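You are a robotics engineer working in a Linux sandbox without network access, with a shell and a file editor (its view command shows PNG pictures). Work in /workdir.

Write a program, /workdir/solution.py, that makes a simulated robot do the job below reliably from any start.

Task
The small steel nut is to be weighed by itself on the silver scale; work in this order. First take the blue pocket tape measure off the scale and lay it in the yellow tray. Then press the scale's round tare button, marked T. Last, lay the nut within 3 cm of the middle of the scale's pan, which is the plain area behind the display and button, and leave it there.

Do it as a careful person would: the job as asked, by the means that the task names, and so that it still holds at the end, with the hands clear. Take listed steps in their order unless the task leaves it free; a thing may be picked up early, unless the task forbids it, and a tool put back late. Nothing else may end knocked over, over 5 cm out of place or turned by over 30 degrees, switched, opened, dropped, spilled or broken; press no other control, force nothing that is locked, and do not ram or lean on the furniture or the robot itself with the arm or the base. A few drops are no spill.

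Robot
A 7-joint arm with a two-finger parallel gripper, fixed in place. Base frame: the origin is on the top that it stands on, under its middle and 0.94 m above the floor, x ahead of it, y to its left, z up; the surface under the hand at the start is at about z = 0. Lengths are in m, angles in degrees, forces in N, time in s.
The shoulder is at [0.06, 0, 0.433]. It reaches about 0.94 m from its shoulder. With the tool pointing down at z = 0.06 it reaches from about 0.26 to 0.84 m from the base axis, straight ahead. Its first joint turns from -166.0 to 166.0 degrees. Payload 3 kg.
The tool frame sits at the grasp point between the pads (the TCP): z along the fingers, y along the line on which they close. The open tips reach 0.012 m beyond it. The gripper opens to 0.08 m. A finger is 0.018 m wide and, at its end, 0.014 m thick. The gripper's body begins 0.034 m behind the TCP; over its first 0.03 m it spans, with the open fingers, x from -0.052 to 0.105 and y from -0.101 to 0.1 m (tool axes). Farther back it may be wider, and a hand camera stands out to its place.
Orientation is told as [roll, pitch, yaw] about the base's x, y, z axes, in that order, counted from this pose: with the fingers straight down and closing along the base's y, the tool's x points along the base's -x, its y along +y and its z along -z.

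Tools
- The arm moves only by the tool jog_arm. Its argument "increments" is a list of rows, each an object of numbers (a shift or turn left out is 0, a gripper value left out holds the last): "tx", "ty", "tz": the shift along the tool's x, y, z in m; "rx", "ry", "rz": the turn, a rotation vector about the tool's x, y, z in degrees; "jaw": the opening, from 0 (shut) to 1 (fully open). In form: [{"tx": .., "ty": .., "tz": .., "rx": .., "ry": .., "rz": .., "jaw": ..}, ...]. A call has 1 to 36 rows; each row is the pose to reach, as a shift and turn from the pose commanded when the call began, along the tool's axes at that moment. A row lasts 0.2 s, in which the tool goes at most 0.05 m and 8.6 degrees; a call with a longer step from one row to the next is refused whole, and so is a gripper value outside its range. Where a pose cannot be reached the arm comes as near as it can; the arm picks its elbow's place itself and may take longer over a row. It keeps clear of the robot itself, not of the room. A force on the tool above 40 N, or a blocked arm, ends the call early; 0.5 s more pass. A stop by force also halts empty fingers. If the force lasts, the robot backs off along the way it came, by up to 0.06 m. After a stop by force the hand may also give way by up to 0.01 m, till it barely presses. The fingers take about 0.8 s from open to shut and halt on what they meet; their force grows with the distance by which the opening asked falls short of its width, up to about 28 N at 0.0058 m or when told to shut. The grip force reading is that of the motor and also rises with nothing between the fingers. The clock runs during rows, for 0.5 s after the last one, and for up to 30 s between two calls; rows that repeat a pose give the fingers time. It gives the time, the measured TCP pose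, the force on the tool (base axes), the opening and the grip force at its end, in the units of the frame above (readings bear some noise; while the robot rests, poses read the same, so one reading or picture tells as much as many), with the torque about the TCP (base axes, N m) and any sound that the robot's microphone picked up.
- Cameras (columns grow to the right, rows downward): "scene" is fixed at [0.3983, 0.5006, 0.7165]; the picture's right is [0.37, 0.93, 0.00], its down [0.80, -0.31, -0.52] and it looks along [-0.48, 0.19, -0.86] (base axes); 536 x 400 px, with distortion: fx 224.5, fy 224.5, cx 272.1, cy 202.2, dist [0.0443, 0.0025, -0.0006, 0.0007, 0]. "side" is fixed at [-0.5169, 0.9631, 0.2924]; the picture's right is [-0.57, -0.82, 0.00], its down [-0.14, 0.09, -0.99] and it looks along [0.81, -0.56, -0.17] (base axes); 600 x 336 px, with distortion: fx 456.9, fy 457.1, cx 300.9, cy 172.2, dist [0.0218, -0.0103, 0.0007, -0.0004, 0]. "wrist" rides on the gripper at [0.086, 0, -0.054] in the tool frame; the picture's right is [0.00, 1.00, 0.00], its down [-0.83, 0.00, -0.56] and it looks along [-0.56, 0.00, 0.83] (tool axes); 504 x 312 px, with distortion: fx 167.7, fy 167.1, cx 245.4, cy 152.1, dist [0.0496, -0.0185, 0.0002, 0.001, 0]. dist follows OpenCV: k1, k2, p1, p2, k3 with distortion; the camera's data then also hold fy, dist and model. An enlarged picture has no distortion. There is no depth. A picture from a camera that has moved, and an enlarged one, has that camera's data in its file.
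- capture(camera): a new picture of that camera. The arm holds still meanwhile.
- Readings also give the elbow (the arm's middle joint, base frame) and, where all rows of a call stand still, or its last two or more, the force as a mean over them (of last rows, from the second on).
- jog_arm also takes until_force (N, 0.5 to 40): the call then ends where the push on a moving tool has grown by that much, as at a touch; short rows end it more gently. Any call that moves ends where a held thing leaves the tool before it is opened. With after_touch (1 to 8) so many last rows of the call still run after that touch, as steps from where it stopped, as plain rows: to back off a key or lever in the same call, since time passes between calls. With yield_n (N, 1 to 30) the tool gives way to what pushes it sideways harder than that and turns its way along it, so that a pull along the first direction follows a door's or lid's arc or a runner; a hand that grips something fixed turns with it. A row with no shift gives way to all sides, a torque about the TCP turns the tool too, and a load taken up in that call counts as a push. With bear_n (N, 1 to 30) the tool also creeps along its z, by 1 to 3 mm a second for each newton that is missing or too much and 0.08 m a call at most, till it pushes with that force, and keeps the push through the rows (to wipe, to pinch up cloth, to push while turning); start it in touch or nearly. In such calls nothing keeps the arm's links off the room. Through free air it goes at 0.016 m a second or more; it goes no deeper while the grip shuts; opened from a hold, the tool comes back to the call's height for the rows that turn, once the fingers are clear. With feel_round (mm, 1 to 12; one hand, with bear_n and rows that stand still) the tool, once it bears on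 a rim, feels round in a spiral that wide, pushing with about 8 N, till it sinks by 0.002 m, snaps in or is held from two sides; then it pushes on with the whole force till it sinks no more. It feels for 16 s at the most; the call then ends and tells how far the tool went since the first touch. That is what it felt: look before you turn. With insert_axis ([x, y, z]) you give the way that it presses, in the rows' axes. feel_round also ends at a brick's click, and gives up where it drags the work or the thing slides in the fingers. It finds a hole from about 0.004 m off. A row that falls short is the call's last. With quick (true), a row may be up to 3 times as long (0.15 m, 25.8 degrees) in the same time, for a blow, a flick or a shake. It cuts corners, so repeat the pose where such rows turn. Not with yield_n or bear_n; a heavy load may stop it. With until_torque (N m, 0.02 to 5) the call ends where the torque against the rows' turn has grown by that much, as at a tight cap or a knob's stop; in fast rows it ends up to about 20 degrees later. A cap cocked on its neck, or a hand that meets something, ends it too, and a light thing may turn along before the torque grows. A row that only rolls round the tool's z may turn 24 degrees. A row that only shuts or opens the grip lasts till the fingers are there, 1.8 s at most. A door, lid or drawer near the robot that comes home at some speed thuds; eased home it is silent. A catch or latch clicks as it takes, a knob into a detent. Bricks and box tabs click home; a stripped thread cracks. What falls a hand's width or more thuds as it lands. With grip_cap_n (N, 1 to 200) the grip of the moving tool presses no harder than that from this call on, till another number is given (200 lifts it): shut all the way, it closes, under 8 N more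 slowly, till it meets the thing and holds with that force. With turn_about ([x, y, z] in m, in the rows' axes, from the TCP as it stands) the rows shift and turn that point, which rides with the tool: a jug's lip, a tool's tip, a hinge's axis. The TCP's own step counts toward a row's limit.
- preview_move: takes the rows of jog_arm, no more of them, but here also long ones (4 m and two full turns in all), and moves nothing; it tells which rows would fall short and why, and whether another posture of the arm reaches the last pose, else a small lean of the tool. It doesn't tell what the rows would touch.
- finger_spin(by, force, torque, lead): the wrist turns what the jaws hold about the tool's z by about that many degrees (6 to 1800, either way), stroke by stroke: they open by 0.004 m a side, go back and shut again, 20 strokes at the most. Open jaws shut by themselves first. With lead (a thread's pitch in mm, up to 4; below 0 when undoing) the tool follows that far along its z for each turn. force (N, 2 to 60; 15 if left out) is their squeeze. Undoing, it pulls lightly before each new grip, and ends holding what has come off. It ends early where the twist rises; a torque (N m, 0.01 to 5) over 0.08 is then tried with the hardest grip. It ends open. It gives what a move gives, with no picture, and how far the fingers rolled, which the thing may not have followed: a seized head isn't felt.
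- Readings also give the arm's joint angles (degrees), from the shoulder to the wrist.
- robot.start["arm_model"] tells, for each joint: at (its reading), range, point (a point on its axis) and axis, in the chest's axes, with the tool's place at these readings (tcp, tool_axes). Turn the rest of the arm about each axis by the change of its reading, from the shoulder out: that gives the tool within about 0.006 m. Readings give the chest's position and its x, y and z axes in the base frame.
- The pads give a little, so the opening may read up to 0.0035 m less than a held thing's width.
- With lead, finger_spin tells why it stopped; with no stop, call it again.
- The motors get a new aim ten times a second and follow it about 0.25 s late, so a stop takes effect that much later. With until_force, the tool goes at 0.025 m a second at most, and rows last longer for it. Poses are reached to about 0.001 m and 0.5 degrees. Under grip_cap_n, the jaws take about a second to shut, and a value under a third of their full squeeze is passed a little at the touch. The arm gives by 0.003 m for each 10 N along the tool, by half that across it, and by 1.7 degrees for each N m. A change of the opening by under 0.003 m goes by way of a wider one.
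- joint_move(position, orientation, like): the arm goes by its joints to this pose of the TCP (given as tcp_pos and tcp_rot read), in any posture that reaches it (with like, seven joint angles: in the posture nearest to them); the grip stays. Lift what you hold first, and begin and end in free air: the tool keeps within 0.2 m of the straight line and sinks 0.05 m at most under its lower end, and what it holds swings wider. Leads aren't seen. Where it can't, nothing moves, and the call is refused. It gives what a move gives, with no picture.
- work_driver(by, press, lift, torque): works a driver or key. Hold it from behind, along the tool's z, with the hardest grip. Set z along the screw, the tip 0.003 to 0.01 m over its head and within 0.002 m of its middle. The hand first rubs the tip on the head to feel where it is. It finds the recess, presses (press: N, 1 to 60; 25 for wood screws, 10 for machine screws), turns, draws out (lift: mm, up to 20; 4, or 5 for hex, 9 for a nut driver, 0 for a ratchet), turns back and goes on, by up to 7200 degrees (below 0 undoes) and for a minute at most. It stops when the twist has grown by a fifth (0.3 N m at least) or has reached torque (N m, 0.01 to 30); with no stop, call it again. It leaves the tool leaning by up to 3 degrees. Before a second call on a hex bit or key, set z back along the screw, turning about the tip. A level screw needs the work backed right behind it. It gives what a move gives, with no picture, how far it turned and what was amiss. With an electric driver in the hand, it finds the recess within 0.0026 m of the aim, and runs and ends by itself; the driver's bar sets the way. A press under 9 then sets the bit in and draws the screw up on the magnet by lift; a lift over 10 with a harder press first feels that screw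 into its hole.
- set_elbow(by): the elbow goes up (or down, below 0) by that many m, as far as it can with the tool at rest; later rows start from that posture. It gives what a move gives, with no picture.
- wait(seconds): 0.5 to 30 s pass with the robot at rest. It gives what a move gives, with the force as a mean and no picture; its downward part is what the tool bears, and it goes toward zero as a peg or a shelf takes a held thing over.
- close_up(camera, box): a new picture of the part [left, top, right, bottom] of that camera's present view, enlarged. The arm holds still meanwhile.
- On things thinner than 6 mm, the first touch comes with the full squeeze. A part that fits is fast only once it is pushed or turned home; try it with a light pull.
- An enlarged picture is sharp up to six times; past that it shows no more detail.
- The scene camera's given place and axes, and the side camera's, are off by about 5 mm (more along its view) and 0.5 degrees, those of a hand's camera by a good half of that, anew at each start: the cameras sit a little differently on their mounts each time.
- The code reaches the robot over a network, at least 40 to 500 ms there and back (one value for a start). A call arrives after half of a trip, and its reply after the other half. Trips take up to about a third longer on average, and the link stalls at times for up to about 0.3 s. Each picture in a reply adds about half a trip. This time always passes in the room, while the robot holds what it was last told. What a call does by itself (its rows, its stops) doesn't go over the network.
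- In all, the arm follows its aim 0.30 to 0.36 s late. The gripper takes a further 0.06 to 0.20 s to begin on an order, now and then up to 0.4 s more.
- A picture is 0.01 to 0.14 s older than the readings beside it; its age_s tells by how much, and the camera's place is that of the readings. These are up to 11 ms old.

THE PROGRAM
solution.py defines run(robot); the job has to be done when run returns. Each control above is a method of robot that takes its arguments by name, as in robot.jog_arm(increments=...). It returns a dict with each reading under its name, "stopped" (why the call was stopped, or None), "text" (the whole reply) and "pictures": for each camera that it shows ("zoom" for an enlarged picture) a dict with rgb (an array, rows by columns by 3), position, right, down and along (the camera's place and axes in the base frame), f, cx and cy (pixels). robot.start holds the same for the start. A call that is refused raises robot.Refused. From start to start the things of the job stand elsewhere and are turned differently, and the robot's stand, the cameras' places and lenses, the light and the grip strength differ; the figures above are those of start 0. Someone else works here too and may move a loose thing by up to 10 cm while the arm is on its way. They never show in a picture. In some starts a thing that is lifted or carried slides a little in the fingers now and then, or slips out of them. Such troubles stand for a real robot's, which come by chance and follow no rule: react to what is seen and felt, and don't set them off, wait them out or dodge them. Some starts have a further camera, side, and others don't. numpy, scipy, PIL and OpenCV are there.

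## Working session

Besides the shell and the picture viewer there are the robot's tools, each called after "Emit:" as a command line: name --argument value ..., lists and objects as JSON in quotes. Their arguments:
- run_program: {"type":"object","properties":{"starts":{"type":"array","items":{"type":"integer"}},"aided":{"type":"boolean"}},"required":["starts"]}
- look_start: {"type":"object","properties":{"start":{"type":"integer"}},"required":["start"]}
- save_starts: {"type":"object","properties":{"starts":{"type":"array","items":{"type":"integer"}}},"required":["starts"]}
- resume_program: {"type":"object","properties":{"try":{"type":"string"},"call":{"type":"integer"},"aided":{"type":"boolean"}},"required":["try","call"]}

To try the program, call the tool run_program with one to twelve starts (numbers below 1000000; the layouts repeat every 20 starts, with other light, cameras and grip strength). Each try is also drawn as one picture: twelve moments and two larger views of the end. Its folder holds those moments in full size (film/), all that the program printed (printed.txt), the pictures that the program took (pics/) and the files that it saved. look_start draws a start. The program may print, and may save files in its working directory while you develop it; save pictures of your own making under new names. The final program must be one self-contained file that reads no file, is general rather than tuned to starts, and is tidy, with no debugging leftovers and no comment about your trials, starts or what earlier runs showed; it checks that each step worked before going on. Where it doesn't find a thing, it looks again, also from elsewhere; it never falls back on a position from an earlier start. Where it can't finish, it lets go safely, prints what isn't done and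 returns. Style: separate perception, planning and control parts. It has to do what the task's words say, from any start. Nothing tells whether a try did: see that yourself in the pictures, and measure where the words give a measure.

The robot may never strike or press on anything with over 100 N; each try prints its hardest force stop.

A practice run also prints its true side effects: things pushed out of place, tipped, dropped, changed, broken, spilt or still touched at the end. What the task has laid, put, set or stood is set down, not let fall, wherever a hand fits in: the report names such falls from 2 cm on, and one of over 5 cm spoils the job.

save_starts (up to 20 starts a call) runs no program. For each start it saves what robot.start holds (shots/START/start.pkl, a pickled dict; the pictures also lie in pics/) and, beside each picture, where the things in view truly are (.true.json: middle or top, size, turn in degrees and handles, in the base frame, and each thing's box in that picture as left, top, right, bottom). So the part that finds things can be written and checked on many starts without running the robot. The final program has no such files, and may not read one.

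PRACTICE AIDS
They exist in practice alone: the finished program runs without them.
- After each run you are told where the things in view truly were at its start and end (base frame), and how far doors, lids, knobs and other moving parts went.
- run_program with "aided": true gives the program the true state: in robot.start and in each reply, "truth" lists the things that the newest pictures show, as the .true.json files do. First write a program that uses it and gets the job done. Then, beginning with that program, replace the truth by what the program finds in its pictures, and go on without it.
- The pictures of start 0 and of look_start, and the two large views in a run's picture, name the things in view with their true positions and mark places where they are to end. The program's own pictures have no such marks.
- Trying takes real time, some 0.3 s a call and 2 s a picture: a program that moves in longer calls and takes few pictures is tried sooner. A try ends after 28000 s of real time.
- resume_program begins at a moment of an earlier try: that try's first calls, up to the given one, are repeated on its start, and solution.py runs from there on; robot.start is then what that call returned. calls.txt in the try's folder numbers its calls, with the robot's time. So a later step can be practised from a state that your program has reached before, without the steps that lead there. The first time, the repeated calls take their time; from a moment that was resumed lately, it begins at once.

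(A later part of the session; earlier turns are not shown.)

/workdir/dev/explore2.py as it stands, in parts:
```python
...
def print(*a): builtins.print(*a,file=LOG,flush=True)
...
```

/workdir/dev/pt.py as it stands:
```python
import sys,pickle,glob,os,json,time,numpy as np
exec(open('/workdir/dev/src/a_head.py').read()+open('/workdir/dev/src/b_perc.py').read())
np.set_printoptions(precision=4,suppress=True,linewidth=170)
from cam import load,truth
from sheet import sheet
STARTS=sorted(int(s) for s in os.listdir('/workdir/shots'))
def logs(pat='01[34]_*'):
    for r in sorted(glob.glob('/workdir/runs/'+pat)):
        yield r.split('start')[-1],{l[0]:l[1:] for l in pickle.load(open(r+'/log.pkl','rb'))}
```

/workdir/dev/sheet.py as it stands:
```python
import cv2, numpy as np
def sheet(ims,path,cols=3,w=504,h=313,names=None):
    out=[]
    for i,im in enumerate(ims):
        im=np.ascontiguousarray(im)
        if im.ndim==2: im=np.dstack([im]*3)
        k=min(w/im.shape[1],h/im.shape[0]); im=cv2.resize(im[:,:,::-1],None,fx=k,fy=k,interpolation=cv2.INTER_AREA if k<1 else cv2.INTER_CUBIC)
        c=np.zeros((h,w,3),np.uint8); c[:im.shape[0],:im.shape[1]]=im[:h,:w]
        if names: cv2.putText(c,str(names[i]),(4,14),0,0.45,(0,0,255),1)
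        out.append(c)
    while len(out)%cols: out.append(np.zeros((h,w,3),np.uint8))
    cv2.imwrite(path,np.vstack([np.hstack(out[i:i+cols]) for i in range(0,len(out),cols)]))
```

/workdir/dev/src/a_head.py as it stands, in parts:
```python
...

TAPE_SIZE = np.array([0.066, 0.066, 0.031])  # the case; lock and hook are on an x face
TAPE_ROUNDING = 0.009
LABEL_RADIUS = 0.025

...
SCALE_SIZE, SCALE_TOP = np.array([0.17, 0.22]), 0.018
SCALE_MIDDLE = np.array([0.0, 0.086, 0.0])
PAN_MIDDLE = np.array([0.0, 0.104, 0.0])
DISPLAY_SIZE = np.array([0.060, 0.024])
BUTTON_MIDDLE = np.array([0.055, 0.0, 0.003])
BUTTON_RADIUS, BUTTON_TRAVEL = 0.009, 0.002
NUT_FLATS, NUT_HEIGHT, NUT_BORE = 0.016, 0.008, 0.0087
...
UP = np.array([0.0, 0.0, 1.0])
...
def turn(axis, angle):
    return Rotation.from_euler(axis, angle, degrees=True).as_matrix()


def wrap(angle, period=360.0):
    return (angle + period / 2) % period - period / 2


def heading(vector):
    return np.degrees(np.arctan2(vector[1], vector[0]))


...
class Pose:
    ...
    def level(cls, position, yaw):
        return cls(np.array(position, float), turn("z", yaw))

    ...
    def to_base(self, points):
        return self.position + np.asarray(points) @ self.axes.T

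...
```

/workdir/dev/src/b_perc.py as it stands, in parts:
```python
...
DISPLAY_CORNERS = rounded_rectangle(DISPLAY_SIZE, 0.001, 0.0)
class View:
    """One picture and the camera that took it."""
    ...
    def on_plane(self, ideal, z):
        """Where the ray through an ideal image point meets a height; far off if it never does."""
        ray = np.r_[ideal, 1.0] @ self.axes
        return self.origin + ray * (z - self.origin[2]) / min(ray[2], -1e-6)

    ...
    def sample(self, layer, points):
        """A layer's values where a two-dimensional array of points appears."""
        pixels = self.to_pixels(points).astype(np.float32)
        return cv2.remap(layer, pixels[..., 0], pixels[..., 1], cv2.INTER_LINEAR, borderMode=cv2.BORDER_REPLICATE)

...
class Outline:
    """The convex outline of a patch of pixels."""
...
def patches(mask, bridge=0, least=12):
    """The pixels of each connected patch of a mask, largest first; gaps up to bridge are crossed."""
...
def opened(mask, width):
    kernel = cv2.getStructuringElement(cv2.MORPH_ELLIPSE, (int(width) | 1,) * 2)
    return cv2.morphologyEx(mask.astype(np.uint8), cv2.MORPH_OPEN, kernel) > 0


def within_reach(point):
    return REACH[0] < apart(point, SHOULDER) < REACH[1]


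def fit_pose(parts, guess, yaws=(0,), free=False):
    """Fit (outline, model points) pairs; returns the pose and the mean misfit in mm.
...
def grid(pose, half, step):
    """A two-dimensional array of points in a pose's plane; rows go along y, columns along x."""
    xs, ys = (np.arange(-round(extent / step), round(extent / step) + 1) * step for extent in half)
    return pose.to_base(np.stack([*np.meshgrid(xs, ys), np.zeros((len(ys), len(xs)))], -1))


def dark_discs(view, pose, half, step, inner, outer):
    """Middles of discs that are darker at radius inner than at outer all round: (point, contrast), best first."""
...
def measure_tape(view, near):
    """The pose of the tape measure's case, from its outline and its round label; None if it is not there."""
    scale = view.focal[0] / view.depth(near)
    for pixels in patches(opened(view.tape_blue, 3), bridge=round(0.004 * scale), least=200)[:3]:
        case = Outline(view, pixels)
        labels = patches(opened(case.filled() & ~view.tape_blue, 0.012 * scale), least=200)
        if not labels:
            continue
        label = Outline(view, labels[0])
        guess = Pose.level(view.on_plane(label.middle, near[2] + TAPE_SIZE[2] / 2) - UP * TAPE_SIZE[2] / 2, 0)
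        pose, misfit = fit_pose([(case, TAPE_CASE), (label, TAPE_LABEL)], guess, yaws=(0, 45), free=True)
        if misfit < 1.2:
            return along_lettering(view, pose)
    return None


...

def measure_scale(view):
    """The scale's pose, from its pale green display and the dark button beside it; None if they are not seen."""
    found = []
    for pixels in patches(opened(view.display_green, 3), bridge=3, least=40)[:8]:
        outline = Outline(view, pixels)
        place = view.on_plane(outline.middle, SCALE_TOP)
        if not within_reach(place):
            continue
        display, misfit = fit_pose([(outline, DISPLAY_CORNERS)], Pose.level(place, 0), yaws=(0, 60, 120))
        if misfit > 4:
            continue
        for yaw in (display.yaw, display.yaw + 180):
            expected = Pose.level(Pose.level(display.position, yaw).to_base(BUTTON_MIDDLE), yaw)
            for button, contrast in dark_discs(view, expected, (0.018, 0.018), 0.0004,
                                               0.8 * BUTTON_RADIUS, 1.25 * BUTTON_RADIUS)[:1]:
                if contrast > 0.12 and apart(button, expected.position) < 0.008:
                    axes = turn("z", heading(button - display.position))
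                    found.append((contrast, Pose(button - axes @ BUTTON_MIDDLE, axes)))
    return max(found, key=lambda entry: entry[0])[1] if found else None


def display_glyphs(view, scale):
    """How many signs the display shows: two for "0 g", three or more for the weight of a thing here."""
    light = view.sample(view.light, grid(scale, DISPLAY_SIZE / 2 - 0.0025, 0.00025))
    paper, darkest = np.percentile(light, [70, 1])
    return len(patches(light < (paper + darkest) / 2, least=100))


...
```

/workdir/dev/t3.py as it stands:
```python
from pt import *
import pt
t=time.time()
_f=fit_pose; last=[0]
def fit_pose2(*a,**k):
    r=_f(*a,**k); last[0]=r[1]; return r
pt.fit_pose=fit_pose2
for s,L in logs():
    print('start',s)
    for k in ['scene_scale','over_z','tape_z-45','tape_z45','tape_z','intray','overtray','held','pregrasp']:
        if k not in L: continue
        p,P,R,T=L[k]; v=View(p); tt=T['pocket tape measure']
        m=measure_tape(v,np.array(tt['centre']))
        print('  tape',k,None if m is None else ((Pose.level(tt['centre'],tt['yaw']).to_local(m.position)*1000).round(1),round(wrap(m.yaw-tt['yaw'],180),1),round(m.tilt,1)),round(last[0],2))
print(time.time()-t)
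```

View /workdir/dev/v/a.png

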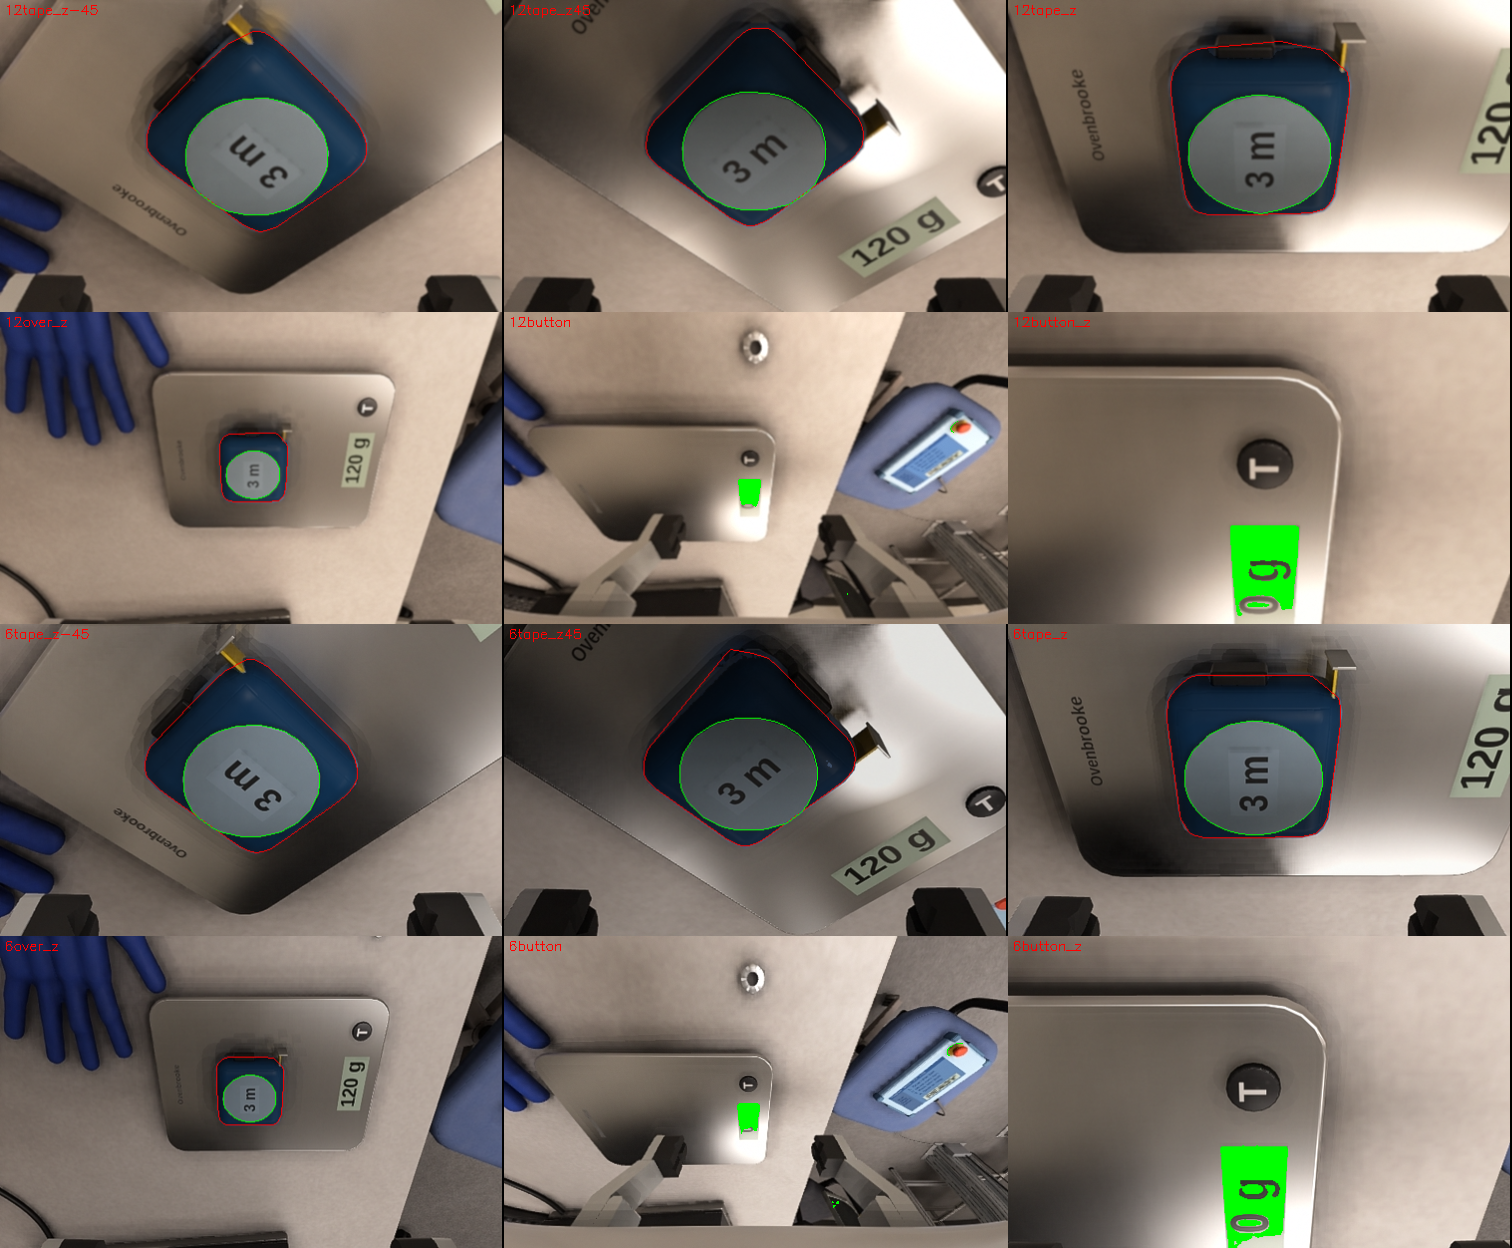

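```bash
cd /workdir/dev && python - <<'E'
s=open('src/a_head.py').read()
s=s.replace("TAPE_SIZE = np.array([0.066, 0.066, 0.031])","TAPE_SIZE = np.array([0.0655, 0.0655, 0.030])").replace("TAPE_ROUNDING = 0.009","TAPE_ROUNDING = 0.012").replace("LABEL_RADIUS = 0.025","LABEL_RADIUS = 0.0257")
s=s.replace("[0.0, 0.086, 0.0]","[0.0, 0.087, 0.0]").replace("[0.0, 0.104, 0.0]","[0.0, 0.105, 0.0]").replace("[0.055, 0.0, 0.003]","[0.055, 0.001, 0.003]")
open('src/a_head.py','w').write(s)
s=open('src/b_perc.py').read()
a=s.index("def measure_scale"); b=s.index("def display_glyphs")
s=s[:a]+'''def measure_scale(view):
    """The scale's pose, from its pale green display and the dark button beside it; None if they are not seen.

    Glare may bleach one end of the display, so it is the button that fixes the place along it.
    """
    found = []
    for pixels in patches(opened(view.display_green, 3), bridge=3, least=40)[:8]:
        outline = Outline(view, pixels)
        place = view.on_plane(outline.middle, SCALE_TOP)
        if not within_reach(place):
            continue
        display, misfit = fit_pose([(outline, DISPLAY_CORNERS)], Pose.level(place, 0), yaws=(0, 60, 120))
        if misfit > 11:
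            continue
        for yaw in (display.yaw, display.yaw + 180):
            expected = Pose.level(Pose.level(place, yaw).to_base(BUTTON_MIDDLE), yaw)
            discs = dark_discs(view, expected, (0.032, 0.02), 0.0004, 0.8 * BUTTON_RADIUS, 1.25 * BUTTON_RADIUS)
            for button, contrast in discs[:1]:
                axes = turn("z", heading(button - display.position) - heading(BUTTON_MIDDLE))
                scale = Pose(button - axes @ BUTTON_MIDDLE, axes)
                if contrast > 0.15 and outline.misfit(scale.to_base(DISPLAY_CORNERS)).max() < 5:
                    found.append((contrast, scale))
    return max(found, key=lambda entry: entry[0])[1] if found else None


'''+s[b:]
s=s.replace("if misfit < 1.2:","if misfit < 1.5:")
open('src/b_perc.py','w').write(s)
E
python t3.py | grep -v "over_z\|overtray" ; python t4.py | grep -v '^   '
cat > t6.py <<'E'
from pt import *
ims=[];nm=[]
for s,L in logs():
    for k in ['intray','held','pregrasp']:
        if k not in L: continue
        p,P,R,T=L[k]; view=View(p); 
        im=p['rgb'].copy(); im[view.tape_blue]=(255,0,255); ims.append(im[40:290,130:380]); nm.append(s+k)
sheet(ims,'v/a.png',6,250,250,nm)
E
python t6.py
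```

```text
start 9
  tape scene_scale (array([-3.7,  1.8, -2.2]), np.float64(1.0), np.float64(0.9)) 0.57
  tape tape_z (array([-4.6,  0.1, -1.8]), np.float64(0.3), np.float64(0.7)) 0.4
  tape intray (array([-8.5,  0. , -7.7]), np.float64(0.2), np.float64(2.8)) 0.47
  tape held None 0.47
  tape pregrasp None 10.36
start 12
  tape scene_scale (array([-9.3, -4. ,  6.4]), np.float64(-0.9), np.float64(0.9)) 0.53
  tape tape_z-45 (array([-0.8, -1. ,  3.6]), np.float64(-1.7), np.float64(0.9)) 0.4
  tape tape_z45 (array([0.8, 2.5, 2.5]), np.float64(1.1), np.float64(0.9)) 0.4
  tape tape_z (array([1.1, 0.5, 2.9]), np.float64(0.3), np.float64(0.7)) 0.43
  tape intray None 1.86
start 15
  tape scene_scale (array([9.1, 1.5, 3. ]), np.float64(-0.6), np.float64(1.3)) 0.55
  tape tape_z-45 (array([-1.1,  1.4,  2. ]), np.float64(-2.1), np.float64(0.7)) 0.41
  tape tape_z45 (array([-2.4,  5.6,  1.1]), np.float64(2.0), np.float64(0.8)) 0.35
  tape tape_z (array([-0.8,  3.7,  1.2]), np.float64(0.2), np.float64(0.6)) 0.36
  tape intray None 3.14
start 17
  tape scene_scale (array([-7. ,  0.9,  9.9]), np.float64(0.0), np.float64(1.3)) 0.52
  tape tape_z-45 (array([-2.2,  1.6,  1.3]), np.float64(-1.2), np.float64(1.0)) 0.42
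  tape tape_z45 (array([-1.4,  2.4,  4.2]), np.float64(-1.1), np.float64(3.1)) 0.81
  tape tape_z (array([-3.6,  1.1,  0.1]), np.float64(-0.1), np.float64(0.9)) 0.4
  tape intray (array([-6.8,  1.5, -5.6]), np.float64(0.2), np.float64(1.8)) 0.5
start 19
  tape scene_scale None 2.1
  tape tape_z-45 (array([-0.6,  0.7,  2.1]), np.float64(-1.5), np.float64(0.7)) 0.41
  tape tape_z45 (array([-5.6,  1. ,  0.9]), np.float64(1.4), np.float64(1.0)) 0.4
  tape tape_z (array([-2.7,  2.1,  1.6]), np.float64(0.2), np.float64(1.0)) 0.4
  tape intray (array([-6.9,  2.6, -3.8]), np.float64(0.8), np.float64(2.3)) 0.43
start 2
  tape scene_scale (array([-2.6, -6.3,  9.5]), np.float64(-0.4), np.float64(2.4)) 0.73
  tape tape_z-45 (array([-2.7,  1.4, -2.9]), np.float64(-1.7), np.float64(1.1)) 0.41
  tape tape_z45 (array([-3. ,  6.7,  0.3]), np.float64(-4.8), np.float64(4.1)) 0.95
  tape tape_z (array([-3.6,  3.7, -3.8]), np.float64(-0.2), np.float64(1.1)) 0.43
  tape intray None 2.03
start 5
  tape scene_scale (array([-2.9, -7.5, 15.4]), np.float64(-0.6), np.float64(1.3)) 0.55
  tape tape_z-45 (array([-2.9, -1.9,  4.4]), np.float64(-1.6), np.float64(1.3)) 0.4
  tape tape_z45 (array([-1.6, -1. ,  3.6]), np.float64(1.4), np.float64(0.9)) 0.36
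  tape tape_z (array([-2. , -1.3,  3.6]), np.float64(0.0), np.float64(0.4)) 0.36
  tape intray None 2.35
start 6
  tape scene_scale (array([-5.6,  3.8,  8.1]), np.float64(0.9), np.float64(1.2)) 0.57
  tape tape_z-45 (array([-1.6,  2.3, -0.9]), np.float64(-1.6), np.float64(1.1)) 0.39
  tape tape_z45 (array([-1.8,  3.4, -0.9]), np.float64(2.5), np.float64(1.3)) 0.4
  tape tape_z (array([-2.5,  3. , -2.1]), np.float64(-0.1), np.float64(0.7)) 0.38
  tape intray (array([-6.9,  2.9, -8.2]), np.float64(0.1), np.float64(1.8)) 0.39
start 8
  tape scene_scale (array([6.2, 0.9, 4.2]), np.float64(-0.8), np.float64(0.8)) 0.54
  tape tape_z-45 (array([ 0.5, -1. ,  4.2]), np.float64(0.5), np.float64(1.8)) 0.54
  tape tape_z45 (array([-0.3,  2.9,  2.6]), np.float64(1.0), np.float64(0.6)) 0.4
  tape tape_z (array([1. , 1.5, 2.8]), np.float64(0.3), np.float64(0.4)) 0.48
  tape intray (array([-3.2,  1.3, -3.1]), np.float64(0.1), np.float64(2.6)) 0.46
7.067869186401367
9 scene_scale 3.7/0.8/4|over 1.5/-0.2/3|over_z 0.5/-0.1/4|tape 2.7/0.9/3|button 1.5/-1.1/1|button_z 3.2/-3.8/2|nut 4.1/-1.7/2|end 2.2/0.4/3|end_z 1.6/0.3/3
12 scene_scale 8.7/5.9/1|over 4.9/0.2/3|over_z 3.6/-0.4/4|tape-45 None|tape45 4.2/-0.2/6|tape 4.6/0.3/4|button 4.5/-1.4/1|button_z 5.1/-1.9/2|nut 3.5/-2.3/2|end 4.2/-0.5/3|end_z 4.6/0.0/3
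15 scene_scale 13.2/-2.2/4|over 5.3/-0.3/2|over_z 4.7/-1.0/4|tape-45 None|tape45 6.6/1.2/5|tape 4.4/0.1/5|button 4.6/-0.6/1|button_z 4.7/-2.8/2|nut 5.1/0.4/2|end 4.3/-0.5/3|end_z 4.6/0.4/3
17 scene_scale 1.7/0.3/3|over 3.4/-0.9/3|over_z 2.9/-0.8/4|tape-45 None|tape45 2.0/2.1/6|tape 2.4/0.2/4|button 2.2/-2.2/2|button_z 2.7/-2.5/2|nut 4.6/-0.9/2|end 2.1/0.0/3|end_z 2.3/0.1/3
19 scene_scale None|over 2.8/0.0/3|over_z 2.0/-0.0/4|tape-45 None|tape45 3.2/2.2/5|tape 3.0/0.7/4|button 2.4/-0.0/2|button_z 1.5/-1.5/2|nut 1.6/-0.8/2|end 3.0/0.8/3|end_z 3.2/1.3/3
2 scene_scale 3.6/-2.4/4|over 8.0/-0.3/3|over_z 6.9/-0.0/4|tape-45 None|tape45 11.5/0.5/6|tape 8.0/0.1/3|button 5.6/-1.9/3|button_z 5.3/-1.9/2|nut 10.5/-2.3/2|end 7.8/-0.2/3|end_z 7.8/0.2/3
5 scene_scale 5.5/-2.9/4|over 3.8/-0.7/3|over_z 3.9/0.6/4|tape-45 None|tape45 3.8/1.7/5|tape 3.5/0.8/4|button 2.2/0.5/2|button_z 3.9/-2.0/2|nut 2.3/-0.9/2|end 3.7/-0.1/3|end_z 4.3/-0.1/3
6 scene_scale 4.4/0.7/4|over 5.6/-0.5/2|over_z 5.2/-0.5/4|tape-45 None|tape45 8.1/2.0/5|tape 6.0/0.5/4|button 4.7/-1.0/2|button_z 4.6/-2.6/2|nut 7.6/-0.7/2|end 5.6/-0.1/3|end_z 5.8/0.6/3
8 scene_scale 7.9/-0.2/4|over 3.2/-1.0/3|over_z 3.2/-0.2/4|tape-45 None|tape45 2.8/0.6/6|tape 4.1/0.3/4|button 4.1/-2.9/2|button_z 4.2/-4.5/3|nut 3.7/-2.1/2|end 3.2/-0.6/3|end_z 3.7/0.2/3
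15.433190107345581
```

View /workdir/dev/v/a.png

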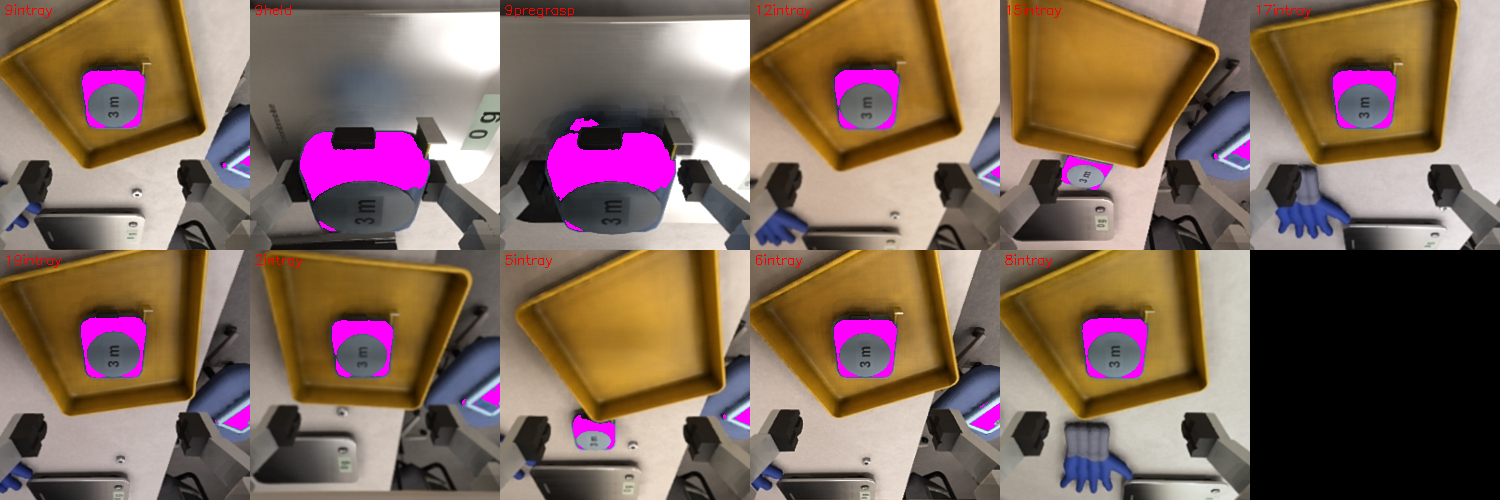

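```bash
cd /workdir/dev && cat > t7.py <<'E'
from pt import *
def hexyaw(view,c,r0,r1,pw,sig):
    step=0.0002
    pts=grid(Pose.level(c,0),(0.016,0.016),step)
    L=cv2.GaussianBlur(view.sample(view.light,pts),(0,0),sig)
    gy,gx=np.gradient(L); g=gx+1j*gy
    d=pts-c; r=np.hypot(d[...,0],d[...,1]); rad=(d[...,0]+1j*d[...,1])/np.maximum(r,1e-9)
    w=(r>r0)&(r<r1)&(np.abs((g*rad.conj()).real)>0.7*np.abs(g))
    m=np.abs(g)**pw*w
    z=(m*np.exp(6j*np.angle(g))).sum()/m.sum()
    return np.degrees(np.angle(z))/6+30,abs(z)
D=[]
for s,L in logs():
    for k in ['nut_z','end_z']:
        if k not in L: continue
        p,P,R,T=L[k]; v=View(p); tt=T['nut']
        d=dark_discs(v,Pose.level(np.array(tt['centre'])+UP*.004,0),(0.03, 0.03), 0.0002, 0.42 * NUT_BORE, 0.6 * NUT_BORE)
        if d: D.append((k,v,d[0][0],tt['yaw']))
for r0,r1,pw,sig in [(0.007,0.015,1,1),(0.007,0.015,2,1),(0.0075,0.012,1,1),(0.0075,0.012,2,1),(0.0075,0.012,1,2),(0.0083,0.015,1,1.5),(0.0083,0.015,2,1.5)]:
    for kk in ['nut_z','end_z']:
        R=[(hexyaw(v,c,r0,r1,pw,sig),y) for k,v,c,y in D if k==kk]
        print(r0,r1,pw,sig,kk,[round(wrap(a[0]-y,60)) for a,y in R],[round(a[1],2) for a,y in R])
E
python t7.py | sed 's/np.float64//g'
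```

```text
0.007 0.015 1 1 nut_z [2, 0, 0, 1, 1, 1, 2, 1] [np.float32(0.3), np.float32(0.28), np.float32(0.34), np.float32(0.33), np.float32(0.31), np.float32(0.27), np.float32(0.33), np.float32(0.29)]
0.007 0.015 1 1 end_z [3, 3, 2, 2, 3, 3, 4, 3, 3] [np.float32(0.25), np.float32(0.24), np.float32(0.26), np.float32(0.27), np.float32(0.24), np.float32(0.21), np.float32(0.21), np.float32(0.25), np.float32(0.25)]
0.007 0.015 2 1 nut_z [2, 0, 0, 0, 0, 1, 1, 1] [np.float32(0.37), np.float32(0.35), np.float32(0.49), np.float32(0.38), np.float32(0.38), np.float32(0.32), np.float32(0.39), np.float32(0.36)]
0.007 0.015 2 1 end_z [3, 3, 3, 3, 4, 3, 3, 3, 4] [np.float32(0.36), np.float32(0.32), np.float32(0.35), np.float32(0.33), np.float32(0.33), np.float32(0.31), np.float32(0.29), np.float32(0.36), np.float32(0.32)]
0.0075 0.012 1 1 nut_z [2, 1, 0, 2, 1, 1, 2, 1] [np.float32(0.39), np.float32(0.33), np.float32(0.38), np.float32(0.39), np.float32(0.37), np.float32(0.38), np.float32(0.35), np.float32(0.38)]
0.0075 0.012 1 1 end_z [3, 2, 3, 3, 4, 3, 3, 3, 3] [np.float32(0.31), np.float32(0.29), np.float32(0.32), np.float32(0.31), np.float32(0.31), np.float32(0.28), np.float32(0.27), np.float32(0.29), np.float32(0.3)]
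0.0075 0.012 2 1 nut_z [2, 1, 0, 0, 0, 1, 1, 1] [np.float32(0.43), np.float32(0.41), np.float32(0.49), np.float32(0.42), np.float32(0.41), np.float32(0.38), np.float32(0.41), np.float32(0.42)]
0.0075 0.012 2 1 end_z [3, 3, 3, 3, 4, 3, 3, 3, 4] [np.float32(0.38), np.float32(0.33), np.float32(0.36), np.float32(0.34), np.float32(0.35), np.float32(0.33), np.float32(0.31), np.float32(0.38), np.float32(0.33)]
0.0075 0.012 1 2 nut_z [3, 2, 0, 2, 2, 2, 2, 2] [np.float32(0.4), np.float32(0.33), np.float32(0.36), np.float32(0.4), np.float32(0.37), np.float32(0.38), np.float32(0.35), np.float32(0.39)]
0.0075 0.012 1 2 end_z [3, 3, 3, 3, 4, 3, 3, 3, 3] [np.float32(0.31), np.float32(0.29), np.float32(0.32), np.float32(0.31), np.float32(0.31), np.float32(0.28), np.float32(0.27), np.float32(0.32), np.float32(0.3)]
0.0083 0.015 1 1.5 nut_z [2, 1, 0, 1, 1, 2, 2, 1] [np.float32(0.31), np.float32(0.3), np.float32(0.35), np.float32(0.36), np.float32(0.33), np.float32(0.29), np.float32(0.36), np.float32(0.32)]
0.0083 0.015 1 1.5 end_z [2, 3, 2, 2, 3, 2, 3, 2, 2] [np.float32(0.28), np.float32(0.28), np.float32(0.3), np.float32(0.31), np.float32(0.27), np.float32(0.25), np.float32(0.24), np.float32(0.29), np.float32(0.28)]
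0.0083 0.015 2 1.5 nut_z [2, 0, 0, 0, 0, 2, 1, 1] [np.float32(0.35), np.float32(0.36), np.float32(0.49), np.float32(0.4), np.float32(0.39), np.float32(0.35), np.float32(0.41), np.float32(0.39)]
0.0083 0.015 2 1.5 end_z [3, 3, 2, 3, 4, 3, 3, 3, 3] [np.float32(0.42), np.float32(0.35), np.float32(0.39), np.float32(0.38), np.float32(0.37), np.float32(0.38), np.float32(0.32), np.float32(0.45), np.float32(0.36)]
```

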